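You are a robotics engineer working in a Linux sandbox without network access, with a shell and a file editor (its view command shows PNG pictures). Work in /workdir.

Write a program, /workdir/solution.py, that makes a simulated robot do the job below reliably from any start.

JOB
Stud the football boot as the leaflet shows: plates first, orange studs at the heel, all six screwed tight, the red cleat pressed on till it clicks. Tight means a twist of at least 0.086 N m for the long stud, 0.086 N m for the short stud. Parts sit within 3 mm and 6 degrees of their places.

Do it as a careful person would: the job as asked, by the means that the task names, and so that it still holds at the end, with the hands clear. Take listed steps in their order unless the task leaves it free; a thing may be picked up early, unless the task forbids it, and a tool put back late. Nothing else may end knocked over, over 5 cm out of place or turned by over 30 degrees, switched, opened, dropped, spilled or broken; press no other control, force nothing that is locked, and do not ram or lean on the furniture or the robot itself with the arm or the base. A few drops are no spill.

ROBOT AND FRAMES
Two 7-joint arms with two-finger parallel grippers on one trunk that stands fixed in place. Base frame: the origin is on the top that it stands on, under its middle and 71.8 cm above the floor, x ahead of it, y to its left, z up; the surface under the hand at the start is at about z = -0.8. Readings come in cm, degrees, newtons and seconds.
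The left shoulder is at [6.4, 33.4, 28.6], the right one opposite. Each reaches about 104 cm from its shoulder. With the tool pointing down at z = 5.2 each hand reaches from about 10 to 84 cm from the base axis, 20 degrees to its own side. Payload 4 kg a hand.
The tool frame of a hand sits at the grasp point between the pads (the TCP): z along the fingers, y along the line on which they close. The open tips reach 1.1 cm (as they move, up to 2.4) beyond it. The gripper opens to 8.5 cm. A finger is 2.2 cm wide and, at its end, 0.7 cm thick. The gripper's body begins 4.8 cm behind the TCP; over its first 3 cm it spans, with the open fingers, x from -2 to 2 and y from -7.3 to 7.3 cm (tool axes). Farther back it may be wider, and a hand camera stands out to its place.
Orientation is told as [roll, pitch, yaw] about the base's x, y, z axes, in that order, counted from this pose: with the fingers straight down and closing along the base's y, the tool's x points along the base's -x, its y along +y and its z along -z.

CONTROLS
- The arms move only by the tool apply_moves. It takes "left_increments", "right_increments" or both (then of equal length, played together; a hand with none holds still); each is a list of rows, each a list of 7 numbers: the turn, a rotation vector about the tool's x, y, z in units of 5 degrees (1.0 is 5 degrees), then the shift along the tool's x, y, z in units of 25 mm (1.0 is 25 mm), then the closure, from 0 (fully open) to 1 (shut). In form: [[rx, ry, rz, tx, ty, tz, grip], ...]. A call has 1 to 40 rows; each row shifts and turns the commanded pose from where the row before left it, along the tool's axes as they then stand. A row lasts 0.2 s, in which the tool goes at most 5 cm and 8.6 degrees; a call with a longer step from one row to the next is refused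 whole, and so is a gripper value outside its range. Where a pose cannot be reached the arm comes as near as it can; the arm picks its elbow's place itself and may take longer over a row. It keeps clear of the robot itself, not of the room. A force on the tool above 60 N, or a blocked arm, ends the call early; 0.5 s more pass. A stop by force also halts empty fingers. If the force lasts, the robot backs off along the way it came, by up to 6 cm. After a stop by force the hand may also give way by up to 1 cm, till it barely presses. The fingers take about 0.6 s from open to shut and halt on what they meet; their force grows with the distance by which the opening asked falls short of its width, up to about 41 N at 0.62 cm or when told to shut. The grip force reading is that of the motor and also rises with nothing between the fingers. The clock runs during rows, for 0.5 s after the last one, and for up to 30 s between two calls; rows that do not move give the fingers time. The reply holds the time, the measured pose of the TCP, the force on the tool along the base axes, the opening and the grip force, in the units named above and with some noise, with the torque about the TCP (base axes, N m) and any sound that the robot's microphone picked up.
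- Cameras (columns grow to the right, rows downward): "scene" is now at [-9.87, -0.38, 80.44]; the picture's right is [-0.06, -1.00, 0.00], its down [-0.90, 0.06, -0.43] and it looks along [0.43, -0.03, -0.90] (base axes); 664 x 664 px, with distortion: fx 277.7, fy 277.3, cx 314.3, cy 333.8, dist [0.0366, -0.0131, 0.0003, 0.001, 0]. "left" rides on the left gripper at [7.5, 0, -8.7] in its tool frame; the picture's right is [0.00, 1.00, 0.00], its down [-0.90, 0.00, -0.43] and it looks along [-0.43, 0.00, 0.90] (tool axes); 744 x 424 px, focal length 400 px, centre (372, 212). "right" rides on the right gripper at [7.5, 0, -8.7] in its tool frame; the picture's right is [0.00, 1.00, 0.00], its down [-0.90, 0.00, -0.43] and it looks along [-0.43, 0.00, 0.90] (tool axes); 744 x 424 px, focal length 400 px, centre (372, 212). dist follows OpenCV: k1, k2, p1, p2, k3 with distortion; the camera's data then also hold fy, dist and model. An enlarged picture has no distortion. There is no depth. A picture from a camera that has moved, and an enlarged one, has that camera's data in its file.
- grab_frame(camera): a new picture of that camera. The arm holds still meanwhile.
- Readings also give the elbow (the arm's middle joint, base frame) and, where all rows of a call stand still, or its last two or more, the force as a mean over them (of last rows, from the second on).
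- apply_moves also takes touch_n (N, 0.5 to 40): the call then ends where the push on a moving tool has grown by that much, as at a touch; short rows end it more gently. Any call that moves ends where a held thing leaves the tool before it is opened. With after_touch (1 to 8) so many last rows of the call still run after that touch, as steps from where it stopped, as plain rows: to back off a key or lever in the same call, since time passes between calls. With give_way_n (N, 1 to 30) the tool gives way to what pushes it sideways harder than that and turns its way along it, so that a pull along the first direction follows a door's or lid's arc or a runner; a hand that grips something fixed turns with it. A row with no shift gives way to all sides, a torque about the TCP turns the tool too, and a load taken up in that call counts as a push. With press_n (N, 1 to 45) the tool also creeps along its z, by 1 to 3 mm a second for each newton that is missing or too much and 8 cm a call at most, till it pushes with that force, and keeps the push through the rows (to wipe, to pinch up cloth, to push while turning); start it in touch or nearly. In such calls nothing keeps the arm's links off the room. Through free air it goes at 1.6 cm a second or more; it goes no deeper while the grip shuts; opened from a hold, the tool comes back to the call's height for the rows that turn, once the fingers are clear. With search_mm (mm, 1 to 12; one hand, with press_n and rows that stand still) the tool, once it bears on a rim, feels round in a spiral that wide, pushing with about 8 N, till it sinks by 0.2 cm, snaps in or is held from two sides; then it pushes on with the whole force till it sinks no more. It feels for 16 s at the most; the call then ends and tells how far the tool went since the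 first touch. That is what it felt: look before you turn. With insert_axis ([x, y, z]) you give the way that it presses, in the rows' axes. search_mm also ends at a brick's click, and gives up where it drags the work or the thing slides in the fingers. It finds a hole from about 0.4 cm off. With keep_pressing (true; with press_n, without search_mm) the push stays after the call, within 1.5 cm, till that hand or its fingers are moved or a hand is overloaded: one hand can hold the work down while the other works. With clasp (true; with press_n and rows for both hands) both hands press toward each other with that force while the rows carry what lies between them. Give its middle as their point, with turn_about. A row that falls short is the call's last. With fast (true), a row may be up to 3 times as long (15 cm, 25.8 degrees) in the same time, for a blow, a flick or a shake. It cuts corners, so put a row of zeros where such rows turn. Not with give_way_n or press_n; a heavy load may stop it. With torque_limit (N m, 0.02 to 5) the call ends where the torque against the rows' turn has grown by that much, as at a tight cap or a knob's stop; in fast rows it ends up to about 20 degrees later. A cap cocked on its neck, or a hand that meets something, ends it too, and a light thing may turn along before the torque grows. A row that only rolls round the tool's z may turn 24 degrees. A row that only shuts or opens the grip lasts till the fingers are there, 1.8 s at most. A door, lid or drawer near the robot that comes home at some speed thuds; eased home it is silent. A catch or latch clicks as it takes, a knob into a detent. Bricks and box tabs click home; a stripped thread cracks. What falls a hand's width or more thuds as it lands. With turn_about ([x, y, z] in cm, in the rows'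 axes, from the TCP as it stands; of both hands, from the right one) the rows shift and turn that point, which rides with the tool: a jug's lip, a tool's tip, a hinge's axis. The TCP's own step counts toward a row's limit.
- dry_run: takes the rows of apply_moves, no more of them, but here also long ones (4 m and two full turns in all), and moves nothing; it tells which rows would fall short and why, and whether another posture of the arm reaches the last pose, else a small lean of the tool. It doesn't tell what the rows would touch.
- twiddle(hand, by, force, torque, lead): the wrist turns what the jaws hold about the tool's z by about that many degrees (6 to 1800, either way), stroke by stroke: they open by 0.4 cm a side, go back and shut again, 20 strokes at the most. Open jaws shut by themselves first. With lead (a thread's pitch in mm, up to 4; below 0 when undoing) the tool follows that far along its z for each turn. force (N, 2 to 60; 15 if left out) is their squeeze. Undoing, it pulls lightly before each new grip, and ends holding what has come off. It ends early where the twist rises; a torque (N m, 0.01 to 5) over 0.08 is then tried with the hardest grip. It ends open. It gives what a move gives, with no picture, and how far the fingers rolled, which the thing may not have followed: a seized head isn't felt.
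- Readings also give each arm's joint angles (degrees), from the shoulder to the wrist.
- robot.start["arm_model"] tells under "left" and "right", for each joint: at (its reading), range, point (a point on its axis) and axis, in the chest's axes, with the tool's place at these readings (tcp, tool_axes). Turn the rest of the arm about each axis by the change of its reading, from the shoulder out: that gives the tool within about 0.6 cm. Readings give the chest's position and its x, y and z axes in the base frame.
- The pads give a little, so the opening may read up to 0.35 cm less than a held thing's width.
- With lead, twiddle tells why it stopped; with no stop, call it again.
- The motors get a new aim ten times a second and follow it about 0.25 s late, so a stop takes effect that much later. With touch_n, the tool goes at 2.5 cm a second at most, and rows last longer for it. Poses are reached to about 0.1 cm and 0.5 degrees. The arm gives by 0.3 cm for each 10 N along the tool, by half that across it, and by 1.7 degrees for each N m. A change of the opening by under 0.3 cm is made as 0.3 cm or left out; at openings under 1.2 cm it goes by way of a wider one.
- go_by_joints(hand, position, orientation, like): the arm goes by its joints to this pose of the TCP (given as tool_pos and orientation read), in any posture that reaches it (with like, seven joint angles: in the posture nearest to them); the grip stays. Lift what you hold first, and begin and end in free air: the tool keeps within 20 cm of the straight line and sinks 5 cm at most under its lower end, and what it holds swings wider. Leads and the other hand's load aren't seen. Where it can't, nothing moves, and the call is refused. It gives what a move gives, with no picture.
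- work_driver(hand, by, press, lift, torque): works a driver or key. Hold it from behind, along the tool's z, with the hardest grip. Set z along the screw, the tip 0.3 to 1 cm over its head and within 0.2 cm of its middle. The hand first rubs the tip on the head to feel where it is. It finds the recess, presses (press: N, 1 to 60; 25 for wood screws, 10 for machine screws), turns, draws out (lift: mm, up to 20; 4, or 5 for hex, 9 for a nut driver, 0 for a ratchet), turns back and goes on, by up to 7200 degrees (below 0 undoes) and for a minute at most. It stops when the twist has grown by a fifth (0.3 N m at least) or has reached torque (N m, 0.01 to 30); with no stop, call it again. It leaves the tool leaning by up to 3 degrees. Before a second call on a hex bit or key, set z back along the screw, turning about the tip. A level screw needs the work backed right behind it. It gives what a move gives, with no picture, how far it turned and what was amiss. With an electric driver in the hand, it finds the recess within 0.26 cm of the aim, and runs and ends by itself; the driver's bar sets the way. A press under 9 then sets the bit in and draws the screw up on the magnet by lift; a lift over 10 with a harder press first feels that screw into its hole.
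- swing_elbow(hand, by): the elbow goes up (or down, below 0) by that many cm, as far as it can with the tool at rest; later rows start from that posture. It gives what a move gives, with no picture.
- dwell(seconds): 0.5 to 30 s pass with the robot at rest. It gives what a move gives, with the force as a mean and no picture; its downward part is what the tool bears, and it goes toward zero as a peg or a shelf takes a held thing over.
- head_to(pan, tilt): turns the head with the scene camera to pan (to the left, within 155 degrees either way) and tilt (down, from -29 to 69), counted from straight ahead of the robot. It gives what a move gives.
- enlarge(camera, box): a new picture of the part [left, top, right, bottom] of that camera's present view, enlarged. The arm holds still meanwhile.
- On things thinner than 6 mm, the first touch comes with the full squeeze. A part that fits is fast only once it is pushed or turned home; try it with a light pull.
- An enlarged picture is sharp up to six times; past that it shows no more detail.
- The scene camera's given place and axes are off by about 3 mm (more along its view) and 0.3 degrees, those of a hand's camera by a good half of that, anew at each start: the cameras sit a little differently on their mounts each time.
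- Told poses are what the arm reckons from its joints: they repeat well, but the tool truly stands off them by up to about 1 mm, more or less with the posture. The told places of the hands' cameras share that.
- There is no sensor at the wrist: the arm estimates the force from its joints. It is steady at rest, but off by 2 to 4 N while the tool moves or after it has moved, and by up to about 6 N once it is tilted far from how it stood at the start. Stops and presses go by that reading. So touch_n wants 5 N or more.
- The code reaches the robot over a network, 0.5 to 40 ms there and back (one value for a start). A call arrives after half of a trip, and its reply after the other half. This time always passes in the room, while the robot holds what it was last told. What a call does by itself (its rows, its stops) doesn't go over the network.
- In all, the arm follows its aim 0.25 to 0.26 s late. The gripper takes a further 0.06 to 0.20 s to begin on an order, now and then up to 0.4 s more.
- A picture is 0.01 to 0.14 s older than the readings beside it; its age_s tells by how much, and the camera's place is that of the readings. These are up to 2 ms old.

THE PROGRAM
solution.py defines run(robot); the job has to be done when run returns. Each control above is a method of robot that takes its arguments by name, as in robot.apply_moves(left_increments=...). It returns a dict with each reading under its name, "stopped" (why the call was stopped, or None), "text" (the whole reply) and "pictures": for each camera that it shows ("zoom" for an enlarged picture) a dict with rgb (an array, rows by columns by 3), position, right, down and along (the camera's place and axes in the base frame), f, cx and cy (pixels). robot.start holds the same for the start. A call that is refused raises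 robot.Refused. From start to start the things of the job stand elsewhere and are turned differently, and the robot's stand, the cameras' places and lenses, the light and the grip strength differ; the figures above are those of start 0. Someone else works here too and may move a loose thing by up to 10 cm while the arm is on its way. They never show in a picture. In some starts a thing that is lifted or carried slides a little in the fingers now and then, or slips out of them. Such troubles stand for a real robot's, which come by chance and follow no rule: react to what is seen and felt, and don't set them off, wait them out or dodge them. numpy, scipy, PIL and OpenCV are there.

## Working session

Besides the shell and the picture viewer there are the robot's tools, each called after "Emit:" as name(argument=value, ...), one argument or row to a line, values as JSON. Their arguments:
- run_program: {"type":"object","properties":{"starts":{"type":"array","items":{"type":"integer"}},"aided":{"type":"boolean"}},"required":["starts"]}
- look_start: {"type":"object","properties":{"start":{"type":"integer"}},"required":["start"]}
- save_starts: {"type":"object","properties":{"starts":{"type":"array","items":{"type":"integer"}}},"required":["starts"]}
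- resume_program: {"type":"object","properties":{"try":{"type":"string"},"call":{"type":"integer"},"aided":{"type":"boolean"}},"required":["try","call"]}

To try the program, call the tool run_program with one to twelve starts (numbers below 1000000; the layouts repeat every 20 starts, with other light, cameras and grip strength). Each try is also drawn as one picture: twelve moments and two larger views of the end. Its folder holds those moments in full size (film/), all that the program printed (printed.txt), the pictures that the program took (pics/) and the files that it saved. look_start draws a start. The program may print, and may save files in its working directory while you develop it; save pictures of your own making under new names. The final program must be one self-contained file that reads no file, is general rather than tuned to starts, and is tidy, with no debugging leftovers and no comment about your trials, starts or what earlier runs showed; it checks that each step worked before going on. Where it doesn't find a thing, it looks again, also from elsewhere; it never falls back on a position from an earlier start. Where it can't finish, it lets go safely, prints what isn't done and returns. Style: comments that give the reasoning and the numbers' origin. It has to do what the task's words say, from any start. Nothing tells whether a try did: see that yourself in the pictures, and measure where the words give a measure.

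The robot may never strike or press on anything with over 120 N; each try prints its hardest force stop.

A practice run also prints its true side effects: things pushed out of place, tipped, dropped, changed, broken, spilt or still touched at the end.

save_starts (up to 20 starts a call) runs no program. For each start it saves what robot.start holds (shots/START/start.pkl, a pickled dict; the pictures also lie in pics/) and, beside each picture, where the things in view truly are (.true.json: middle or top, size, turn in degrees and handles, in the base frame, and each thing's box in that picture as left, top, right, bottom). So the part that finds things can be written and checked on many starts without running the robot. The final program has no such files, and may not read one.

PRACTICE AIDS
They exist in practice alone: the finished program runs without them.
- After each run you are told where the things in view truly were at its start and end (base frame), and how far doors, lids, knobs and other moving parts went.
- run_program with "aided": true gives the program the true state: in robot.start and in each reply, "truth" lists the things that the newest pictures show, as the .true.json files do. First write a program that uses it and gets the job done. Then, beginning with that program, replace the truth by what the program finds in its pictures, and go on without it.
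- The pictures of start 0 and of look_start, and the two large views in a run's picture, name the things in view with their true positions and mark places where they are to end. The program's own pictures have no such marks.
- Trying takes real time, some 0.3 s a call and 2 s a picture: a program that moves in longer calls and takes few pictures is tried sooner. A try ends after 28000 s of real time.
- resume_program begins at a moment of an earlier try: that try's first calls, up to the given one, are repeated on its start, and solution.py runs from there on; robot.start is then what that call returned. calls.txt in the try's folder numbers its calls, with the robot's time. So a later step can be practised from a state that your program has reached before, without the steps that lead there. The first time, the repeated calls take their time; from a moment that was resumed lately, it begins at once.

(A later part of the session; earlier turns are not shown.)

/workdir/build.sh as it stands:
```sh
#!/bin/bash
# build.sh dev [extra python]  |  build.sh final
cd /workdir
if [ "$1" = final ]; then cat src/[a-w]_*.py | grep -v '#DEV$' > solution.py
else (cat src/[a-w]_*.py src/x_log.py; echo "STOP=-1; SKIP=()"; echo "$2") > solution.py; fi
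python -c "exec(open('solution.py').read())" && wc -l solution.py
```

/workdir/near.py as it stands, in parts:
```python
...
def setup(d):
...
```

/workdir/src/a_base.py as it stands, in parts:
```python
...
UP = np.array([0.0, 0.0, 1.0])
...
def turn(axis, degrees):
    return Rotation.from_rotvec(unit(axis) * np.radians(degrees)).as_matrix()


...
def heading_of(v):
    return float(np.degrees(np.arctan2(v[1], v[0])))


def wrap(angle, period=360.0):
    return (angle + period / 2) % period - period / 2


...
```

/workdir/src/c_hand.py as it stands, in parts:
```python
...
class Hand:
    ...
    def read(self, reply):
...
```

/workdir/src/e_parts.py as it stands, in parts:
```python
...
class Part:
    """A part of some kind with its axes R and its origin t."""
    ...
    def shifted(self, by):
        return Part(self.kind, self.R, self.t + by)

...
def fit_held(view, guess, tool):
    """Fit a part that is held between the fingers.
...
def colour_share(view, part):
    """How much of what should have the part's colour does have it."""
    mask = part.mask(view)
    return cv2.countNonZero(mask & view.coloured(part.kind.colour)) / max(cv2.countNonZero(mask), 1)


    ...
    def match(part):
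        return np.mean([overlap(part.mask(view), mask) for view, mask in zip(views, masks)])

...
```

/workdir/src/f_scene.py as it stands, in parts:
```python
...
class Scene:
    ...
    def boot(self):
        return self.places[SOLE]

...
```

```bash
cd /workdir && cat src/a_base.py src/b_fit.py
```

```text
import collections
import contextlib
import functools
import itertools
import re

import cv2
import numpy as np
from scipy.optimize import least_squares
from scipy.spatial import ConvexHull
from scipy.spatial.transform import Rotation

UP = np.array([0.0, 0.0, 1.0])
FINGERS_DOWN = np.diag([-1.0, 1.0, -1.0])


class Trouble(Exception):
    """A step did not work; the message says which."""


# ---------------------------------------------------------------- geometry

def unit(v):
    v = np.asarray(v, float)
    return v / np.linalg.norm(v, axis=-1, keepdims=True)


def turn(axis, degrees):
    return Rotation.from_rotvec(unit(axis) * np.radians(degrees)).as_matrix()


def turn_by(vector):
    """Rotation matrix of a rotation vector in degrees."""
    return cv2.Rodrigues(np.radians(np.asarray(vector, float)))[0]


def turn_between(a, b):
    """Rotation vector (degrees, in a's axes) that takes the axes a to the axes b."""
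    return np.degrees(Rotation.from_matrix(a.T @ b).as_rotvec())


def level(heading):
    return np.array([np.cos(np.radians(heading)), np.sin(np.radians(heading)), 0.0])


def heading_of(v):
    return float(np.degrees(np.arctan2(v[1], v[0])))


def wrap(angle, period=360.0):
    return (angle + period / 2) % period - period / 2


def down(yaw):
    """Tool axes with the fingers straight down; the camera looks toward heading yaw."""
    return turn(UP, yaw) @ FINGERS_DOWN


def leaning(lean):
    """Tool axes leant about the closing line; above 0 the camera goes up."""
    return turn([0, 1, 0], lean) @ FINGERS_DOWN


def at_height(p, z):
    return np.array([p[0], p[1], z])


# ---------------------------------------------------------------- the arms

class Chain:
    """Kinematics of one arm, from robot.start["arm_model"]."""

    def __init__(self, model, chest):
        self.zero = np.array(model["at"], float)
        self.low, self.high = np.array(model["range"], float).T
        self.points = np.array(model["point"], float) + chest
        self.axes = unit(model["axis"])
        self.tcp = np.array(model["tcp"], float) + chest
        self.tool = np.array(model["tool_axes"], float).T

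    def forward(self, q):
        """TCP, tool axes, and each joint's point and axis at the angles q."""
        R, t = np.eye(3), np.zeros(3)
        points, axes = np.empty((7, 3)), np.empty((7, 3))
        for i in range(7):
            points[i], axes[i] = R @ self.points[i] + t, R @ self.axes[i]
            step = turn_by(axes[i] * (q[i] - self.zero[i]))
            R, t = step @ R, step @ (t - points[i]) + points[i]
        return R @ self.tcp + t, R @ self.tool, points, axes

    def solve(self, p, R, seed, swivel=0.0):
        """Angles that reach the pose with the third joint at swivel, or None.

        With the third joint at 0 the elbow stands straight above the line from
        shoulder to wrist, well clear of the head's pole and of the table.
        """
        q = np.array(seed, float)
        q[2] = swivel
        free = [0, 1, 3, 4, 5, 6]
        for _ in range(60):
            tcp, tool, points, axes = self.forward(q)
            miss = np.r_[(p - tcp) / 30, cv2.Rodrigues(R @ tool.T)[0].ravel()]
            if np.abs(miss).max() < 1e-3:
                return wrap(q if q[5] > 0 else q * [1, 1, 1, 1, 1, -1, 1] + [0, 0, 0, 0, 180, 0, 180])
            J = np.vstack([np.cross(axes, tcp - points).T / 30, axes.T])[:, free]
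            step = np.degrees(np.linalg.solve(J.T @ J + 1e-4 * np.eye(6), J.T @ miss))
            q[free] += step * min(1.0, 25 / np.abs(step).max())
        return None

    def slack(self, q):
        """Degrees to the nearest joint limit."""
        return float(min((q - self.low).min(), (self.high - q).min()))

    def posture(self, p, R):
        """An elbow-up posture for the pose with room to the joint limits, or None.

        The wrist always bends the same way, so that rows lead from any such posture to any other.
        """
        wrist = p - R[:, 2] * np.linalg.norm(self.tcp - self.points[5])
        base = heading_of(wrist - self.points[0]) * self.axes[0][2]
        best, best_worth = None, -np.inf
        seed = [base, 15, 0, 110, 10, 55, 0]
        for swivel in (0, 20, -20, 40, -40):
            q = self.solve(p, R, seed, swivel)
            if q is None:
                continue
            if swivel == 0:
                seed = q
            worth = min(self.slack(q), 8) - abs(swivel) / 10
            if self.slack(q) > 1 and q[5] > 8 and worth > best_worth:
                best, best_worth = q, worth
            if best_worth > 6:
                break
        return best

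    def lifted(self, q, p, R, z):
        """The posture that q at the pose turns into as the tool rises straight to z, or None."""
        for height in np.linspace(p[2], z, int(abs(z - p[2]) / 8) + 2)[1:]:
            before, q = q, None if q is None else self.solve(at_height(p, height), R, q, q[2])
            if q is None or self.slack(q) < 1 or np.abs(q - before).max() > 50:
                return None
        return q


# ---------------------------------------------------------------- shapes

def planes_of(solid):
    return np.unique(ConvexHull(solid).equations.round(4), axis=0)


def distance(solids, points):
    """How far at least each point is from the solids, given by their planes; below 0 inside."""
    return np.min([(points @ planes[:, :3].T + planes[:, 3]).max(1) for planes in solids], axis=0)


class Shape:
    """A thing made of convex solids, with the edges that a camera sees on it.

    holes lists (middle, radius, outward z sign) of round holes in its flat faces. Their rims
    count threefold: they are what has to meet the posts, and tell top from bottom.
    """

    def __init__(self, solids, holes=(), spacing=0.12):
        self.solids = [np.asarray(s, float) for s in solids]
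        self.corners = np.vstack(self.solids)
        self.planes, rows = [planes_of(solid) for solid in self.solids], []
        for solid in self.solids:
            hull = ConvexHull(solid)
            for i, (triangle, others) in enumerate(zip(hull.simplices, hull.neighbors)):
                for k, j in enumerate(others):
                    n, m = hull.equations[i, :3], hull.equations[j, :3]
                    if j > i and n @ m < 0.9999:
                        a, b = solid[np.delete(triangle, k)]
                        length = np.linalg.norm(b - a)
                        count = int(length / spacing) + 1
                        rows += [[*(a + (b - a) * (s + 0.5) / count), *unit(b - a), *n, *m,
                                  length / count] for s in range(count)]
        for middle, radius, sign in holes:
            rows += [[*(middle + radius * level(a)), *level(a + 90), *(sign * UP), 0, 0, 0,
                      3 * radius * np.radians(15)] for a in range(0, 360, 15)]
        rows = np.array(rows)
        # Where two solids meet flush, the seam between them does not show.
        at, n, m = rows[:, 0:3], 0.03 * rows[:, 6:9], 0.03 * rows[:, 9:12]
        one, other, both = (distance(self.planes, at + probe) < -0.005 for probe in (n - m, m - n, n + m))
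        rows = rows[~((one | other) & ~both & m.any(1))]
        self.points, self.tangents = rows[:, 0:3], rows[:, 3:6]
        self.sides, self.lengths = (rows[:, 6:9], rows[:, 9:12]), rows[:, 12]
        self.sharp = (self.sides[0] * self.sides[1]).sum(1) < np.cos(np.radians(30))

    def hides(self, points, eye):
        """Which of the points lie inside or behind the shape, seen from the eye."""
        hidden = np.zeros(len(points), bool)
        for planes in self.planes:
            height = points @ planes[:, :3].T + planes[:, 3] + 0.015
            rate = (eye - points) @ planes[:, :3].T + 1e-12
            enters = np.where(rate < 0, -height / rate, 0).max(1).clip(0)
            leaves = np.where(rate > 0, -height / rate, 1).min(1)
            hidden |= enters < leaves
        return hidden

    def edges(self, eye):
        """Indices of the outline and crease points seen from the eye."""
        first, second = (((eye - self.points) * n).sum(1) > 0 for n in self.sides)
        seen = np.flatnonzero((first != second) | (self.sharp & first))
        return seen[~self.hides(self.points[seen], eye)]


def box(x, y, z):
    return np.array(list(itertools.product(x, y, z)), float)


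def surface_points(solid, spacing):
    """The corners of a solid, and points about spacing apart on its faces."""
    points = []
    for triangle in solid[ConvexHull(solid).simplices]:
        n = int(2 * np.linalg.norm(triangle - np.roll(triangle, 1, 0), axis=1).max() / spacing) + 1
        points += [np.array([i, j, n - i - j]) @ triangle / n for i in range(n + 1) for j in range(n + 1 - i)]
    points = np.array(points)
    return np.vstack([solid, points[np.unique(points // spacing, axis=0, return_index=True)[1]]])


def lathe(profile, sides=24):
    """Corners of a turned solid from its (radius, height) pairs."""
    return np.array([r * level(a * 360 / sides) + h * UP for r, h in profile for a in range(sides)])


# ---------------------------------------------------------------- pictures

class View:
    """A picture with its camera.

    mount corrects the told pose (cm and degrees in the camera's axes); white is the colour
    in which this camera shows a white thing.
    """

    def __init__(self, picture, mount=np.zeros(6), white=np.ones(3)):
        self.rgb, self.white = np.ascontiguousarray(picture["rgb"]), white
        self.f = picture["f"]
        self.centre = np.array([picture["cx"], picture["cy"]]) - 0.5
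        u, _, vt = np.linalg.svd(np.c_[picture["right"], picture["down"], picture["along"]])
        self.told = u @ vt, np.array(picture["position"], float)
        self.R, self.eye = self.corrected(mount)
        self.smooth = cv2.GaussianBlur(self.rgb.astype(np.float32), (0, 0), 0.9)
        self.free = np.ones(self.rgb.shape[:2], np.uint8)

    def corrected(self, mount):
        R, eye = self.told
        return R @ turn_by(mount[3:]), eye + R @ mount[:3]

    def pixels(self, local):
        return self.f * local[..., :2] / np.maximum(local[..., 2:], 0.1) + self.centre

    def project(self, points):
        return self.pixels((np.asarray(points) - self.eye) @ self.R)

    def ray(self, pixel):
        flat = (np.asarray(pixel, float) - self.centre) / self.f
        return unit(flat @ self.R[:, :2].T + self.R[:, 2])

    def on_level(self, pixel, z):
        ray = self.ray(pixel)
        return self.eye + ray * (z - self.eye[2]) / ray[..., 2:]

    def scale(self, point):
        """Pixels per cm at that point."""
        return self.f / max((point - self.eye) @ self.R[:, 2], 0.1)

    def sample(self, image, pixels):
        # OpenCV takes maps of at most 32767 rows, so the pixels are laid out 256 to a row.
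        count = pixels.size // 2
        rows = np.resize(pixels.astype(np.float32), (count // 256 + 1, 256, 2))
        out = cv2.remap(image, rows, None, cv2.INTER_LINEAR, borderMode=cv2.BORDER_REPLICATE)
        return out.reshape(-1, *image.shape[2:])[:count].reshape(pixels.shape[:-1] + image.shape[2:])

    def shows(self, pixels, border=3):
        rows, columns = self.free.shape
        inside = ((pixels > border) & (pixels < [columns - border, rows - border])).all(-1)
        return inside & (self.sample(self.free, pixels) > 0)

    def paint(self, image, solids, value=1, rim=0):
        """Fill the solids' outlines, widened by rim pixels."""
        for solid in solids:
            outline = cv2.convexHull(np.round(self.project(solid) * 8).astype(np.int32))
            cv2.fillConvexPoly(image, outline, value, shift=3)
            if rim >= 1:
                cv2.polylines(image, [outline], True, value, int(2 * rim), shift=3)
        return image

    def coloured(self, colour):
        """Mask of the free pixels that pass colour(log red/green, log green/blue, grey level)."""
        red, green, blue = np.log(self.smooth * (self.white.mean() / self.white) + 8).transpose(2, 0, 1)
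        return colour(red - green, green - blue, self.smooth.mean(2)) * self.free


def match_edges(view, shape, R, t, reach):
    """Look across each edge of the shape (posed in the camera's axes) for a step in colour.

    Gives the model points, the edges' normals, the pixels found, and for each point the
    length of edge that it stands for and how clear its step is (0 to 1).
    """
    seen = shape.edges(-R.T @ t)
    here = view.pixels(shape.points[seen] @ R.T + t)
    shown = view.shows(here)
    seen, here = seen[shown], here[shown]
    if len(seen) == 0:
        return None
    points, scale = shape.points[seen], view.f / t[2]
    along = (view.pixels((points + 0.01 * shape.tangents[seen]) @ R.T + t) - here) * 100 + 1e-9
    length = shape.lengths[seen] * np.linalg.norm(along, axis=1) / scale
    along = unit(along)
    normal = along[:, ::-1] * [1, -1]
    span = max(reach * scale, 2.0)
    offsets = np.arange(-round(span * 2) - 2, round(span * 2) + 3) / 2
    line = here[:, None] + normal[:, None] * offsets[:, None]
    colours = sum(view.sample(view.smooth, line + along[:, None] * s) for s in (-1.2, 0, 1.2)) / 3
    # Dividing by the root of the brightness lets edges in shade count like lit ones.
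    step = np.linalg.norm(colours[:, 2:] - colours[:, :-2], axis=2)
    step *= np.sqrt(120 / (colours[:, 1:-1].mean(2) + 20))
    before, middle, after = step[:, :-2], step[:, 1:-1], step[:, 2:]
    peaks = (middle >= before) & (middle > after)
    worth = peaks * np.sqrt(middle) * np.exp(-0.7 * (offsets[2:-2] / span) ** 2)
    pick = np.arange(len(seen)), worth.argmax(1)
    a, b, c = before[pick], middle[pick], after[pick]
    shift = offsets[2:-2][pick[1]] + np.clip(0.25 * (a - c) / (a - 2 * b + c - 1e-6), -0.5, 0.5)
    clear = np.clip((b - 2.0) / 6.0, 0, 1) * peaks[pick]
    return points, normal, here + normal * shift[:, None], length, clear


FIXED = 1e-4    # the spread of a number that a fit is to leave alone


def fit_edges(sights, x0, spread, reaches):
    """Adjust the numbers x till the shapes' edges lie on the pictures' edges.

    sights lists (view, shape, locate), where locate(x, view) gives the shape's axes and
    origin in that camera's axes. spread tells how far each number may be off x0, reaches
    how far (cm) to look for an edge in each round. Gives x and, for each sight, the share
    of its edges that the picture bears out (nan if none are in the picture).
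    """
    x0, spread = np.array(x0, float), np.array(spread, float)
    x = x0.copy()
    for reach in reaches:
        found = [match_edges(view, shape, *locate(x, view), reach) for view, shape, locate in sights]
        used = [(sight, match) for sight, match in zip(sights, found) if match is not None]
        if not used:
            return x, np.full(len(sights), np.nan)

        def misses(x):
            out = []
            for (view, _, locate), (points, normal, pixels, _, _) in used:
                R, t = locate(x, view)
                local = points @ R.T + t
                out.append(((view.pixels(local) - pixels) * normal).sum(1) * local[:, 2] / view.f)
            return out

        # An edge is found to 0.3 mm or a pixel, anew on each stretch three times that long.
        errors = [max(0.03, locate(x, view)[1][2] / view.f) for (view, _, locate), _ in used]
        trust = np.concatenate([match[3] * match[4] / (3 * error ** 3)
                                for (_, match), error in zip(used, errors)])
        miss = np.concatenate(misses(x))
        J = np.array([(np.concatenate(misses(x + d)) - miss) * 100 for d in np.diag(spread) / 100]).T
        step = np.zeros(len(x))
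        for _ in range(5):
            weight = trust / (1 + ((miss + J @ step) / (reach / 3)) ** 2)
            step = -np.linalg.solve(J.T @ (J * weight[:, None]) + np.eye(len(x)),
                                    J.T @ (weight * miss) + (x - x0) / spread)
        x = x + step * spread
    left = iter(misses(x))
    shares = [np.nan if match is None else
              np.average(match[4] * (np.abs(next(left)) < 0.6 * reaches[-1]), weights=match[3] + 1e-9)
              for match in found]
    return x, np.array(shares)


def upright(x, view):
    """For fit_edges: a thing that stands at x[:3], turned to the heading x[3]."""
    return view.R.T @ turn(UP, x[3]), view.R.T @ (x[:3] - view.eye)


def grid(near, span, step):
    """Level places around a point, span cm either way (or span[0] along x, span[1] along y)."""
    x, y = (np.arange(-half, half + step / 2, step) for half in np.broadcast_to(span, 2))
    return near[:3] + np.stack(np.meshgrid(x, y, [0]), -1).reshape(-1, 3)


def search_edges(view, shape, places, headings, step):
    """Try an upright shape at all the places, which lie step cm apart, and at each heading.

    Gives the place and heading where most of its edges have a parallel edge in the picture.
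    """
    near = places.mean(0)
    gx, gy = (cv2.Sobel(view.smooth, cv2.CV_32F, *order, scale=1 / 8) for order in ((1, 0), (0, 1)))
    field = np.dstack([(gx * gx - gy * gy).sum(2), (2 * gx * gy).sum(2), (gx * gx + gy * gy).sum(2)])
    # A slope of 2.5 grey levels a pixel stands out from grain; steeper ones count no more.
    field = field[..., :2] / (field[..., 2:] + 3 * 2.5 ** 2) * view.free[..., None]
    field = cv2.GaussianBlur(field, (0, 0), 0.6 * step * view.scale(near))
    field[[0, -1]] = field[:, [0, -1]] = 0
    local = ((places - view.eye) @ view.R).astype(np.float32)
    best, best_worth = None, -np.inf
    for heading in headings:
        R, t = upright(np.r_[near, heading], view)
        seen = shape.edges(-R.T @ t)
        shown = view.shows(view.pixels(shape.points[seen] @ R.T + t))
        if shown.any() and np.ptp(places, axis=0).max() < 5:
            seen = seen[shown]
        run = np.cumsum(shape.lengths[seen])
        seen = seen[np.searchsorted(run, np.linspace(0, run[-1], 90, endpoint=False))]
        points = shape.points[seen] @ R.T
        along = view.pixels(points + t + 0.01 * shape.tangents[seen] @ R.T) - view.pixels(points + t)
        twice = 2 * np.arctan2(along[:, 1], along[:, 0])
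        found = view.sample(field, view.pixels(local[:, None] + points.astype(np.float32)))
        worth = -found.reshape(len(places), -1) @ np.c_[np.cos(twice), np.sin(twice)].ravel()
        if worth.max() > best_worth:
            best, best_worth = np.r_[places[worth.argmax()], heading], worth.max()
    return best


def locate_upright(view, shape, places, headings, step):
    """Search as above, then fit. Gives place and heading, and the share of edges borne out."""
    x = search_edges(view, shape, places, headings, step)
    x, shares = fit_edges([(view, shape, upright)], x, [1, 1, FIXED, 4], np.array([1.5, 1, 0.7, 0.6]) * step)
    return x, np.nan_to_num(shares[0])


def meeting_point(views, pixels):
    """The point nearest to the rays through one pixel of each view."""
    across = [np.eye(3) - np.outer(ray, ray) for ray in map(View.ray, views, pixels)]
    return np.linalg.solve(sum(across), sum(a @ view.eye for a, view in zip(across, views)))
```

```bash
cd /workdir && cat x1.py; ls runs | tail -30; cat runs/026*/notes.txt | cut -c1-200 | tail -70
```

```text
def _run(robot):
    J=Job(robot); J.prepare(); sites=J.scene.sites[4:]
    for dx,dy in ((0.1,0),(-0.1,0),(0.18,0),(-0.18,0),(0,-0.25),(0.14,0.1),(-0.14,-0.1),(0,0)):
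        if not sites: break
        site=sites[0]
        held=J.fetch(site); hand=J.grasp.hand
        p,R,held=J.line_up(site,held); L=turn(UP,heading_of(R[:,0]))
        hand.settle(p+L@[dx,dy,0]+1.0*UP,R); note('TRY',dx,dy,'settled',(hand.p-p)@L)
        t=hand.feel(0.7); note('touch',t,(hand.p-p)@L,hand.force,robot.near(p-2*UP))
        c=hand.is_caught(); note('caught',c,(hand.p-p)@L,robot.near(p-2*UP))
        s=hand.move(hand.aim_p+0.8*UP,step=0.05,touch_n=6); note('pull',bool(s),(hand.p-p)@L,hand.force,robot.near(p-2*UP))
        if s: J.let_go(0.65); site.filled=True; hand.rise(2.5,step=1.0); sites.pop(0)
        J.make_safe()
013_start14
013_start18
013_start19
013_start5
014_start0
014_start1
014_start3
015_start0
015_start3
016_start0
016_start2
016_start3
017_start0
017_start3
018_start0
019_start0
019_start1
019_start11
019_start14
019_start18
019_start19
019_start3
019_start5
020_start18
021_start18
022_start18
023_start0
024_start0
025_start0
026_start3
414 721s find 272 [ 24.91 -21.03 -0.6 1.85] 0.99
414 721s find 248 [23.05 26.67 -0.6 1.93] 0.93
416 721s loose [('long ', 21.3, -30.1, 0.7), ('long ', 30.2, -14.5, 0.7), ('long ', 44.4, -53.8, 0.1), ('short', 29.9, -29.7, 0.7), ('short', 25.7, -19.8, 0.7), ('short', 21.0, -14.4, 0.7), ('short', 
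421 730s [((1.81), 1), ((0.86), 179), ((0.46), 30), ((0.42), 171)]
421 730s long stud [ 30.8 -14.91 1.02] 0.0 0.88 0.78
421 730s head shift [ 0.11 -0.18 0. ]
421 730s grasp right [ 30.8 -14.91 2.57] [ 0. -0. -1.] [ 0.73 0.68 -0. ] 17.35 2.7 {'lean': 0, 'direct': True, 't': ([0. , 0. , 2.55]), 'worth': 20.0} ((-0.08297113907899895), (2.6592082125083216)) ((
425 738s near [ 30.79 -14.9 1.05] [-0.01 0.01 0.03] 0.83 0.83
432 748s closed [-0.02 -0.01 0.06] 1.8
436 754s in hand [-0.07 0.03 -0. ] [18.52 13.42 19.21] 0.87 0.68 1.8 long [18.6, 13.4, 19.3] y-92.0 t0
436 754s pin [ 20.42 5.76 14.33 267.83] [ 0.05 -0.06 -0. -0.44] [-0.02 -0. 0. 0.04] 0.79
441 760s TRY 0 -0.25 settled [ 0.01 -0.22 1.01]
443 764s touch True [ 0.02 -0.25 0.64] [ 2. -1.1 -0.2] long [18.8, 13.2, 16.6] y-92.0 t0
446 773s caught False [ 0.01 -0.32 0.66] long [18.8, 13.1, 16.6] y-92.0 t0
447 778s pull False [ 0.05 -0.26 1.4 ] [ 2. -0.9 -1.3] black [20.7, 13.4, 15.0] y-92.0 t0
453 791s set down [0.01 0.06 0.08] 1.8
458 800s find 674 [ 20.38 5.81 14.33 268.31] 0.82
458 800s find 255 [ 37.91 -17.95 -0.6 0.35] 1.0
458 800s find 272 [ 24.91 -21.03 -0.6 1.84] 0.99
458 800s find 248 [23.05 26.67 -0.6 1.91] 0.93
460 800s loose [('long ', 21.3, -30.1, 0.7), ('long ', 30.2, -14.5, 0.7), ('long ', 44.3, -53.7, 0.1), ('short', 29.9, -29.7, 0.7), ('short', 25.7, -19.8, 0.7), ('short', 22.8, -24.7, 0.7), ('short', 
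465 808s [((1.78), 1), ((0.76), 178), ((0.48), 31), ((0.41), 172)]
465 808s long stud [ 30.83 -14.86 1.09] 0.0 0.89 0.76
465 808s head shift [ 0.11 -0.18 0. ]
465 808s grasp right [ 30.83 -14.86 2.64] [ 0. -0. -1.] [0.74 0.67 0. ] 18.37 2.7 {'lean': 0, 'direct': True, 't': ([0. , 0. , 2.55]), 'worth': 20.0} ((-0.014907184690743869), (2.587669612812583)) (([
469 816s near [ 30.82 -14.86 1.1 ] [-0.01 0. 0.02] 0.84 0.85
476 826s closed [0.03 0.05 0.02] 1.8
480 832s in hand [-0.01 0.01 -0. ] [18.57 13.43 19.25] 0.88 0.67 1.8 long [18.6, 13.4, 19.3] y-91.0 t1
480 832s pin [ 20.42 5.78 14.33 267.85] [ 0.04 -0.03 -0. -0.46] [-0.02 0. 0. 0.03] 0.79
485 837s TRY 0.14 0.1 settled [0.12 0.12 0.96]
487 842s touch True [0.12 0.12 0.7 ] [0.9 0.2 0.5] long [18.9, 13.6, 16.6] y-92.0 t0
490 852s caught False [0.17 0.07 0.7 ] long [19.0, 13.5, 16.6] y-92.0 t0
491 856s pull False [0.19 0.13 1.56] [ 2.2 -0.4 -2.1] black [20.7, 13.4, 15.0] y-92.0 t0
495 866s set down [0.02 0.04 0.01] 1.8
500 876s find 674 [ 20.38 5.8 14.33 268.28] 0.82
500 876s find 255 [ 37.91 -17.95 -0.6 0.36] 1.0
500 876s find 272 [ 25.03 -21.14 -0.6 1.19] 0.99
500 876s find 248 [23.05 26.67 -0.6 1.92] 0.94
502 876s loose [('long ', 21.3, -30.1, 0.7), ('long ', 30.3, -14.5, 0.7), ('long ', 44.1, -53.9, 0.1), ('short', 29.9, -29.9, 0.7), ('short', 21.2, -14.5, 0.7), ('short', 22.9, -24.8, 0.7), ('short', 
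507 884s [((1.76), 1), ((0.83), 179), ((0.45), 31), ((0.38), 170)]
507 884s long stud [ 30.89 -14.9 1.06] 0.0 0.86 0.78
507 884s head shift [ 0.1 -0.26 0. ]
507 884s grasp right [ 30.89 -14.9 2.61] [ 0. -0. -1.] [ 0.74 0.67 -0. ] 18.06 2.7 {'lean': 0, 'direct': True, 't': ([0. , 0. , 2.55]), 'worth': 20.0} ((-0.035153895131309565), (2.5441819672426575)) (
511 892s near [ 30.88 -14.89 1.08] [-0.01 0.01 0.02] 0.82 0.83
518 902s closed [ 0.01 -0. 0.04] 1.8
522 908s in hand [-0.05 0.02 -0. ] [18.6 13.48 19.18] 0.85 0.7 1.8 long [18.6, 13.5, 19.3] y-92.0 t0
522 908s pin [ 20.42 5.79 14.33 267.82] [ 0.04 -0.02 -0. -0.45] [-0.02 0. 0. 0.02] 0.79
527 913s TRY -0.14 -0.1 settled [-0.13 -0.08 1.03]
529 918s touch False [-0.1 -0.02 0.39] [1.7 2.2 0.8] long [18.7, 13.5, 16.3] y-91.0 t0
530 920s caught True [-0.1 -0.02 0.39] long [18.7, 13.5, 16.3] y-91.0 t0
531 924s pull False [-0.13 -0.03 1.1 ] [ 1.9 -1. -2.6] long [18.7, 13.4, 17.0] y-91.0 t0
536 936s set down [-0.13 -0.09 0.04] 1.8
541 945s find 674 [ 20.36 5.81 14.33 268.39] 0.82
541 945s find 255 [ 37.91 -17.95 -0.6 0.36] 1.0
541 945s find 272 [ 25. -21.11 -0.6 1.35] 0.99
541 945s find 248 [23.06 26.67 -0.6 1.92] 0.95
543 945s loose [('long ', 21.3, -30.1, 0.7), ('long ', 30.1, -14.6, 0.7), ('long ', 44.8, -53.8, 0.1), ('short', 29.9, -29.8, 0.7), ('short', 22.9, -24.8, 0.7), ('short', 21.2, -14.4, 0.7), ('short', 
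548 954s [((1.82), 1), ((0.78), 179), ((0.55), 10), ((0.43), 171)]
548 954s long stud [ 30.76 -14.97 1.01] 0.0 0.89 0.78
548 954s head shift [ 0.03 -0.22 0. ]
548 954s grasp right [ 30.76 -14.97 2.56] [ 0. -0. -1.] [ 0.72 0.69 -0. ] 17.18 2.7 {'lean': 0, 'direct': True, 't': ([0. , 0. , 2.55]), 'worth': 20.0} ((-0.0939135741193165), (2.667270486166103)) (([
552 962s near [ 30.77 -14.98 1.04] [ 0.01 -0.01 0.04] 0.72 0.85
559 972s closed [-0.01 0.02 0.07] 1.8
563 979s in hand [-0.1 0.02 -0. ] [18.53 13.49 19.11] 0.8 0.7 1.8 long [18.6, 13.5, 19.3] y-92.0 t0
563 979s pin [ 20.38 5.78 14.33 267.94] [ 0.02 -0.03 -0. -0.45] [-0.02 0.01 0. 0.01] 0.78
568 984s TRY 0 0 settled [0.06 0. 1.02]
570 989s touch True [0.03 0.02 0.66] [ 1.1 -0.7 1. ] long [18.9, 13.4, 16.6] y-93.0 t0
573 998s caught False [0.07 0.01 0.66] long [18.9, 13.5, 16.6] y-93.0 t0
574 1002s pull False [0.07 0.05 1.51] [ 1.7 -1.3 -2. ] black [20.7, 13.4, 15.0] y-92.0 t0
580 1016s set down [0.06 0.03 0.06] 1.8
```

```bash
cd /workdir && grep -h "in hand" runs/02[3-6]*/notes.txt | cut -c1-140; cat t29.py; cat t28.py
```

```text
516 916s in hand [ 0.05 0.01 -0.01] [26.87 -2.94 18.86] 0.77 0.76 1.81 short [26.8, -2.9, 18.6] y131.0 t0
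532 940s in hand [-0.07 -0.02 0.01] [26.91 -3. 18.95] 0.5 0.09 1.81 short [27.1, -3.0, 18.9] y123.0 t36
548 964s in hand [-0. 0.01 -0. ] [26.96 -2.99 18.93] 0.58 0.23 1.81 short [27.2, -3.0, 19.2] y124.0 t24
564 988s in hand [ 0.02 -0. -0. ] [27.02 -2.98 19.06] 0.56 0.23 1.81 short [27.2, -3.0, 19.4] y123.0 t24
577 1011s in hand [-0.03 0.01 0. ] [26.91 -3.04 19.02] 0.61 0.24 1.81 short [27.1, -3.0, 19.3] y123.0 t23
590 1032s in hand [ 0. 0.01 -0. ] [26.95 -3.02 18.97] 0.59 0.24 1.81 short [27.2, -3.0, 19.3] y124.0 t23
519 919s in hand [ 0.02 0.02 -0. ] [26.84 -2.94 18.88] 0.78 0.76 1.81 short [26.8, -2.9, 18.8] y131.0 t0
243 418s in hand [ 0.01 0.03 -0. ] [18.51 13.44 19.26] 0.82 0.76 1.73 long [18.5, 13.4, 19.4] y-121.0 t0
285 490s in hand [-0.02 0.02 -0. ] [18.65 13.47 19.18] 0.82 0.74 1.73 long [18.7, 13.5, 19.3] y-122.0 t0
325 558s in hand [-0. -0. 0.] [18.55 13.37 19.2 ] 0.85 0.74 1.73 long [18.6, 13.4, 19.3] y-107.0 t0
367 634s in hand [-0.05 0.03 -0. ] [18.56 13.44 19.19] 0.84 0.75 1.73 long [18.6, 13.4, 19.3] y-121.0 t0
436 754s in hand [-0.07 0.03 -0. ] [18.52 13.42 19.21] 0.87 0.68 1.8 long [18.6, 13.4, 19.3] y-92.0 t0
480 832s in hand [-0.01 0.01 -0. ] [18.57 13.43 19.25] 0.88 0.67 1.8 long [18.6, 13.4, 19.3] y-91.0 t1
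522 908s in hand [-0.05 0.02 -0. ] [18.6 13.48 19.18] 0.85 0.7 1.8 long [18.6, 13.5, 19.3] y-92.0 t0
563 979s in hand [-0.1 0.02 -0. ] [18.53 13.49 19.11] 0.8 0.7 1.8 long [18.6, 13.5, 19.3] y-92.0 t0
exec(open('near.py').read())
note=lambda *a:None
np.set_printoptions(precision=2)
res={s:[] for s in (0,0.15,0.25,0.4,0.7,-0.3)}
for d in D[::2]:
    if not d['held']: continue
    sc,view,site,part,whole,p,R,h=setup(d); kind=part.kind; view.free=whole
    guess=part.shifted(-R@d['held'][0]); L=turn(UP,heading_of(R[:,0]))
    if isinstance(kind,Plate): guess=Part(kind,turn(UP,heading_of(R[:,0])+round(wrap(sc.boot[3]-heading_of(R[:,0]))/90)*90),guess.t)
    for s in res:
        got,share=fit_held(view,guess.shifted(s*UP),R); res[s].append((got.t-guess.t)@L)
        if s==0 and (np.abs(res[s][-1]).max()>0.1 or share<0.6): print(d['run'],d['n'],d['tag'],res[s][-1],round(share,2))
for s,A in res.items(): print(s,np.percentile(np.array(A)[:,0],[0,10,50,90,100]),np.percentile(np.array(A)[:,2],[0,10,50,90,100]))
exec(open('near.py').read())
note=lambda *a:None
np.set_printoptions(precision=2)
NAME={GREEN:'green',BLUE:'blue',BLACK:'black',CLEAT:'centre',LONG:'long',SHORT:'short'}
def truth(d,kind,p):
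    T=[t for t in d['truth'] if t['name'].startswith(NAME[kind])]
    return T and min(T,key=lambda t:np.linalg.norm(t['centre']-p))
rows=[];ims=[]
for d,e in zip(D,D[1:]):
    if not d['held'] or e['held'] or d['run']!=e['run']: continue
    sc,view,site,part,whole,p,R,h=setup(d); kind=part.kind
    sc.pin_boot(view,h['sole']); view.free=whole
    guess=part.shifted(-R@d['held'][0]); L=turn(UP,heading_of(R[:,0]))
    if isinstance(kind,Plate): guess=Part(kind,turn(UP,heading_of(R[:,0])+round(wrap(sc.boot[3]-heading_of(R[:,0]))/90)*90),guess.t)
    got,share=fit_part([view],guess,[0.08,0.03,0.01,FIXED,FIXED,20 if site.plate else FIXED],[0.2,0.12,0.07,0.07],L)
    a,b=truth(d,kind,got.middle),truth(e,kind,sc.on_boot(site.at))
    if not b or np.linalg.norm((b['centre']-sc.on_boot(site.at))[:2])>0.4: continue
    e1=(got.middle-a['centre'])@L; e0=(guess.middle-a['centre'])@L; e2=(sc.on_boot(site.at)-b['centre'])@L
    rows.append((kind.name,*((got.t-guess.t)@L)[:2],*e1,*e2[:2],*(e1-e2)[:2],*(e0-e2)[:2],share))
    if site.plate and len(ims)<24: ims.append(overlay(view,kind.shape,got.R,got.t,size=240))
print('fit-guess xy | fit err xyz | post err xy | total xy | total with guess xy | share')
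for k in NAME:
    A=np.array([r[1:] for r in rows if r[0]==k.name]); print(k.name,len(A)); print(np.median(A,0)); print(A.std(0))
sheet(ims,6)
```

```bash
cd /workdir && cat near.py && cat > t30.py <<'E'
exec(open('near.py').read())
note=lambda *a:None
np.set_printoptions(precision=2,linewidth=200)
res={}
for d in D:
    if not d['held']: continue
    sc,view,site,part,whole,p,R,h=setup(d); kind=part.kind; view.free=whole
    guess=part.shifted(-R@d['held'][0]); L=turn(UP,heading_of(R[:,0]))
    if isinstance(kind,Plate): guess=Part(kind,turn(UP,heading_of(R[:,0])+round(wrap(sc.boot[3]-heading_of(R[:,0]))/90)*90),guess.t)
    got,share=fit_held(view,guess,R); res.setdefault(kind.name,[]).append((share,colour_share(view,got)))
for k,A in res.items():
    A=np.array(A); print(k,len(A)); print(np.sort(A[:,0])[:14]); print(np.sort(A[:,1])[:14])
E
./build.sh dev "" && python t30.py
```

```text
exec(open('dev.py').read())
SH=[SOLE,LEAFLET,STUD_BOARD,PLATE_BOARD]
KINDS={k.name:k for k in (GREEN,BLUE,BLACK,CLEAT,LONG,SHORT)}
D=pickle.load(open('near.pkl','rb'))
CAL2=pickle.load(open('cal2.pkl','rb'))
def setup(d):
    i=['right','left'].index(d['cam']); h=d['st']['hands'][i]; r=d['read']; c=d['cam']
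    h=dict(h,mount=CAL2[int(d['run'][9:]),c][1][4:])
    pic=dict(d['pic']); pic['rgb']=cv2.imdecode(pic['rgb'],1)
    view=View(pic,h['mount'],h['white'])
    p=np.array(r[c+'_tool_pos']); R=Rotation.from_euler('xyz',r[c+'_orientation'],True).as_matrix()@FINGERS_DOWN; gap=r[c+'_finger_gap']
    back=1.3*(gap/WIDE_OPEN)**3*R[:,2]
    view.paint(view.free,placed(finger_solids(gap),R,p-back),0,0.1*view.scale(p))
    sc=Scene(None); vars(sc).update(d['st']['scene']); sc.places={SH[k]:v for k,v in d['st']['places'].items()}
    for s,v in zip(sc.sites,d['st']['sites']): vars(s).update(v)
    sc.set_sole(h['sole']); sc.places[SOLE]=np.r_[d['last'][:2],h['sole'],d['last'][3]]
    kind=KINDS[d['tag'][6:]]
    site=min([s for s in sc.sites if s.kind is kind],key=lambda s:np.linalg.norm(view.project(sc.on_boot(s.at))-[372,212]))
    whole=view.free.copy()
    if d['held']:
        Rp=turn(UP,sc.boot[3]); part=Part(kind,Rp,d['held'][1]-UP*kind.height/2)
        view.paint(view.free,part.solids,0,0.1*view.scale(part.t))
    else:
        part=site.part.moved(*sc.pose(SOLE))
        view.paint(view.free,part.solids,0,0.3*view.scale(part.t))
    return sc,view,site,part,whole,p,R,h
def draw(view,shape,R,t,im,col=(0,255,255)):
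    Rl,tl=view.R.T@R,view.R.T@(t-view.eye)
    P=view.pixels(shape.points[shape.edges(-Rl.T@tl)]@Rl.T+tl)
    for p in P[view.shows(P)]: cv2.circle(im,tuple(np.round(p).astype(int).tolist()),0,col,-1)
def pick(run,n): return [d for d in D if d['run'].endswith('start%d'%run) and d['n']==n][0]
1991 solution.py
blue plate 8
[0.85 0.88 0.9  0.91 0.92 0.93 0.94 0.95]
[0.87 0.87 0.87 0.88 0.88 0.89 0.97 0.97]
red cleat 8
[0.74 0.74 0.75 0.76 0.77 0.77 0.79 0.82]
[0.82 0.82 0.83 0.84 0.88 0.9  0.94 0.94]
short stud 66
[0.54 0.68 0.68 0.69 0.7  0.7  0.71 0.71 0.73 0.74 0.74 0.75 0.75 0.76]
[0.5  0.62 0.64 0.65 0.66 0.66 0.66 0.67 0.67 0.68 0.69 0.69 0.7  0.7 ]
green plate 7
[0.72 0.81 0.84 0.85 0.85 0.86 0.89]
[0.92 0.95 0.95 0.96 0.97 0.98 0.98]
black plate 7
[0.77 0.79 0.8  0.81 0.81 0.86 0.88]
[0.78 0.82 0.89 0.95 0.97 0.97 0.98]
long stud 13
[0.74 0.79 0.8  0.8  0.82 0.82 0.83 0.85 0.85 0.85 0.86 0.87 0.87]
[0.47 0.57 0.68 0.73 0.74 0.75 0.77 0.77 0.77 0.8  0.82 0.84 0.89]
```

```bash
cd /workdir && grep -h -B3 -A1 "TROUBLE" runs/019_start{3,5,11,18,19}/notes.txt | grep -v "find\|pin\|STATE" | cut -c1-260 | head -50
```

```text
475 861s touch [0.01 0.01 0.65] [ 2.5 -1.7 -1.2]
476 861s TEXT ['the right tool went since the first touch: [-0.13, -0.11, -0.08]']
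476 878s search [-0.11 -0.11 0.56] [10.6 -5.2 6. ]
479 881s TROUBLE the right hand was stopped on its way
484 892s set down [-0.31 -0.03 0.02] 1.8
--
679 1253s TEXT ['stopped in row 4 (right hand): the held thing left the tool; the commanded pose is now the measured one']
682 1258s TROUBLE the short stud slipped out of the fingers
683 1267s set down [ 3.18 30.32 36.22] 0.0
--
730 1376s touch [0.75 0.02 2.19] [ 0.5 -1.8 -0.5]
731 1376s TEXT ['the right tool went since the first touch: [-0.08, -0.02, -0.05]']
731 1393s search [ 0.76 -0. 2.13] [3.5 1.5 7.3]
732 1394s TROUBLE the short stud did not go on
737 1408s set down [-0.05 -0.28 0.07] 1.68
--
784 1522s touch [0.83 0.29 2.18] [ 0.6 -1.3 1. ]
785 1522s TEXT ['the right tool went since the first touch: [-0.07, -0.11, 0.0]']
785 1539s search [0.78 0.21 2.16] [3.2 0.7 8.1]
786 1541s TROUBLE the short stud did not go on
792 1555s set down [-0.23 -0.23 0.11] 1.8
--
838 1665s touch [0.77 0.22 2.22] [ 0.5 -0.4 -0.9]
839 1665s TEXT ['the right tool went since the first touch: [-0.09, -0.12, -0.01]']
839 1682s search [0.72 0.11 2.19] [1.1 3.3 5.6]
840 1684s TROUBLE the short stud did not go on
840 1684s SITE first short stud on the green plate
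--
890 1775s is on [-0.16 0.31 -0. ] 0.28 0.0 green [36.3, -8.4, 15.6] y-47.0 t2
890 1775s TROUBLE the first short stud on the green plate is not in its place
--
932 1838s is on [-0.04 0.04 -0. ] 0.38 0.08 short [33.5, -10.2, 16.3] y-84.0 t90
932 1838s TROUBLE the first short stud on the green plate is not in its place
--
987 1925s is on [-0.12 0.31 -0. ] 0.28 0.0 green [36.3, -9.1, 15.6] y-46.0 t2
987 1925s TROUBLE the first short stud on the green plate is not in its place
--
1059 2047s is on [-0.09 0.05 0. ] 0.22 0.21 short [34.1, -10.5, 16.6] y68.0 t40
1059 2047s TROUBLE the first short stud on the green plate is not in its place
1059 2047s SITE second short stud on the green plate
--
1121 2165s is on [ 0.05 -0.06 0. ] 0.28 0.17 short [37.0, -8.5, 16.5] y141.0 t39
1121 2165s TROUBLE the second short stud on the green plate is not in its place
--
1261 2479s is on [-0.18 0.1 -0. ] 0.32 0.0 green [36.0, -11.1, 15.6] y-48.0 t2
1261 2479s TROUBLE the second short stud on the green plate is not in its place
--
1299 2539s is on [0. 0.25 0. ] 0.46 0.09 short [36.7, -10.3, 16.5] y-112.0 t43
1299 2539s TROUBLE the second short stud on the green plate is not in its place
--
```

```bash
cd /workdir && cat > sk.py <<'E'
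import sys,re,numpy as np
for run in sys.argv[2:]:
    L=[l for l in open(run+'/notes.txt') if ' stroke ' in l or ' SITE ' in l or 'TROUBLE' in l or ' height ' in l]
    print(run)
    for l in L:
        m=re.match(r'(\d+) \d+s stroke (\d+) \[(.*?)\] (\S+) \[(.*?)\] \[(.*?)\](.*)',l)
        if not m:
            if 'SITE' not in l or 'stud' in l: print('  ',l.strip()[:80])
            continue
        if int(m[2])<int(sys.argv[1]): continue
        g=[round(float(x)*100)%100 for x in m[3].split(',')]
        print('    ',m[1],m[2],' '.join('%02d'%x for x in g),'|',m[4],'d',m[5],m[7][-16:])
E
python sk.py 1900 runs/019_start3 runs/019_start18 | head -90
```

```text
runs/019_start3
   215 375s height 0.04 True
   216 376s SITE first long stud on the black plate
     321 2160 63 63 63 63 63 63 63 63 63 63 63 63 63 63 63 63 63 63 63 63 63 63 63 68 73 | 24.2 d 0. 0.03 0.15 15.8] y-123.0 t0
   334 595s height 0.14 False
   335 596s SITE second long stud on the black plate
     436 2160 63 63 63 63 63 63 63 63 63 63 63 63 63 63 63 63 63 63 63 63 63 63 63 68 73 | 24.1 d 0.04 0.02 0.17 , 15.8] y54.0 t0
   449 815s height 0.15 False
   450 816s SITE first short stud on the blue plate
   479 881s TROUBLE the right hand was stopped on its way
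     597 2025 80 80 80 80 80 80 80 80 80 80 80 80 80 | 27.4 d -0.33 0.21 0.1   15.6] y-28.0 t0
     613 2160 80 80 80 80 80 80 80 80 80 80 80 80 80 | 23.8 d -0.36 0.04 0.12 15.6] y-162.0 t0
     624 2239 80 80 80 80 73 68 73 80 | 27.2 d -0.29 -0.2 0.11  15.5] y159.0 t0
   637 1178s height 0.14 False
   638 1180s SITE second short stud on the blue plate
   682 1258s TROUBLE the short stud slipped out of the fingers
   732 1394s TROUBLE the short stud did not go on
   786 1541s TROUBLE the short stud did not go on
   840 1684s TROUBLE the short stud did not go on
   840 1684s SITE first short stud on the green plate
   890 1775s TROUBLE the first short stud on the green plate is not in its place
   932 1838s TROUBLE the first short stud on the green plate is not in its place
   987 1925s TROUBLE the first short stud on the green plate is not in its place
   1059 2047s TROUBLE the first short stud on the green plate is not in its place
   1059 2047s SITE second short stud on the green plate
   1121 2165s TROUBLE the second short stud on the green plate is not in its place
   1261 2479s TROUBLE the second short stud on the green plate is not in its place
   1299 2539s TROUBLE the second short stud on the green plate is not in its place
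   1309 2553s TROUBLE the fingers cannot get at the short stud
   1309 2553s SITE second short stud on the blue plate
   1318 2566s TROUBLE the fingers cannot get at the short stud
   1327 2580s TROUBLE the fingers cannot get at the short stud
   1340 2616s TROUBLE the short stud is no longer where it was
   1350 2630s TROUBLE the fingers cannot get at the short stud
   1350 2630s SITE first short stud on the green plate
   1363 2664s TROUBLE the short stud is no longer where it was
   1373 2678s TROUBLE the fingers cannot get at the short stud
   1382 2692s TROUBLE the fingers cannot get at the short stud
   1395 2728s TROUBLE the short stud is no longer where it was
   1395 2728s SITE second short stud on the green plate
   1409 2765s TROUBLE the short stud is no longer where it was
   1419 2779s TROUBLE the fingers cannot get at the short stud
   1428 2792s TROUBLE the fingers cannot get at the short stud
   1437 2805s TROUBLE the fingers cannot get at the short stud
runs/019_start18
   218 395s height 0.13 True
   219 396s SITE first long stud on the black plate
     317 2160 68 68 68 68 68 68 68 68 68 68 68 68 65 65 65 65 65 65 68 68 68 68 68 68 68 | 20.6 d 0.11 0.02 0.14  15.9] y-88.0 t0
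     326 2216 65 65 68 68 71 80 | 30.1 d -0. 0.07 0.12 15.9] y-124.0 t0
   341 632s height 0.21 False
   342 633s TROUBLE the first long stud on the black plate stands 2.1 mm too high
     354 2239 71 77 80 | 21.6 d -0.14 0.24 0.05 15.9] y-134.0 t0
   368 675s height 0.19 False
   369 676s SITE second long stud on the black plate
     503 2160 68 68 68 68 68 65 65 65 65 65 65 65 65 65 65 65 65 65 65 65 65 65 65 65 65 | 27.3 d -0.02 0.05 0.11 , 15.9] y-1.0 t0
     512 2216 68 68 68 68 71 80 | 29.7 d 0.05 0.05 0.14  15.9] y-42.0 t0
   526 964s height 0.21 False
   527 965s TROUBLE the second long stud on the black plate stands 2.1 mm too high
     538 2228 68 77 | 21.5 d 0.02 0.03 0.05  15.9] y-47.0 t0
   552 1006s height 0.2 False
   553 1008s SITE first short stud on the blue plate
     668 2025 77 77 71 71 68 68 68 68 68 68 68 68 68 | 22.7 d -0.2 -0.11 0.07  15.7] y-89.0 t0
     684 2160 68 68 68 68 68 68 68 68 65 65 65 65 65 | 26.1 d -0.23 -0.25 0.08  15.7] y137.0 t0
     692 2205 65 65 68 68 77 | 23.1 d -0.2 -0.1 0.06  15.6] y104.0 t0
   705 1301s height 0.21 False
   706 1302s TROUBLE the first short stud on the blue plate stands 2.1 mm too high
     729 2340 77 80 80 77 68 68 68 68 68 68 68 68 68 | 17.7 d -0.76 -0.67 0.04 1, 15.6] y0.0 t0
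     745 2475 68 68 65 68 68 68 68 68 68 68 68 68 65 | 19.0 d -0.58 -0.53 0.12  15.7] y-45.0 t1
     761 2610 65 65 68 68 68 68 68 68 68 68 68 68 65 | 20.4 d -0.24 -0.37 0.03  15.7] y-90.0 t1
     777 2745 68 68 65 68 68 68 68 68 68 68 65 65 68 | 20.5 d -0.1 -0.15 -0.06 15.6] y-134.0 t0
     786 2801 68 68 65 68 68 77 | 28.9 d  0.09 0.23 -0.03 15.5] y-133.0 t0
   791 1423s TROUBLE the right hand was stopped on its way
     802 2812 68 77 | 23.1 d  0.08 0.06 -0.  15.5] y-134.0 t0
   815 1459s height 0.21 False
   816 1460s TROUBLE the first short stud on the blue plate stands 2.1 mm too high
     828 2824 68 77 | 22.5 d  0.06 -0. 0.05 15.6] y-134.0 t0
   841 1498s height 0.2 False
   842 1499s SITE second short stud on the blue plate
     973 2025 68 68 68 68 68 68 68 68 68 65 65 65 65 | 21.1 d  0.18 -0.31 0.11  15.7] y-45.0 t0
     989 2160 77 77 77 77 77 77 77 77 77 77 77 68 68 | 30.6 d  0.33 -0.19 0.05  15.7] y-91.0 t0
     1005 2295 80 80 80 80 80 80 80 80 80 80 80 80 77 | 34.7 d  0.47 -0.2 0.08  15.7] y164.0 t0
     1017 2385 68 68 68 68 65 68 68 68 77 | 22.2 d 0.44 0.1 0.06  15.6] y100.0 t0
   1030 1820s height 0.21 False
   1031 1821s TROUBLE the second short stud on the blue plate stands 2.1 mm too hig
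     1044 2408 71 77 80 | 21.9 d  0.39 -0.13 0.02 , 15.6] y85.0 t0
   1057 1859s height 0.2 False
   1058 1860s SITE first short stud on the green plate
   1090 1918s TROUBLE the first short stud on the green plate is not in its place
   1120 1967s TROUBLE the first short stud on the green plate is not in its place
   1140 2028s TROUBLE the fingers met something beside the short studException ignored on flushing sys.stdout:
BrokenPipeError: [Errno 32] Broken pipe
```

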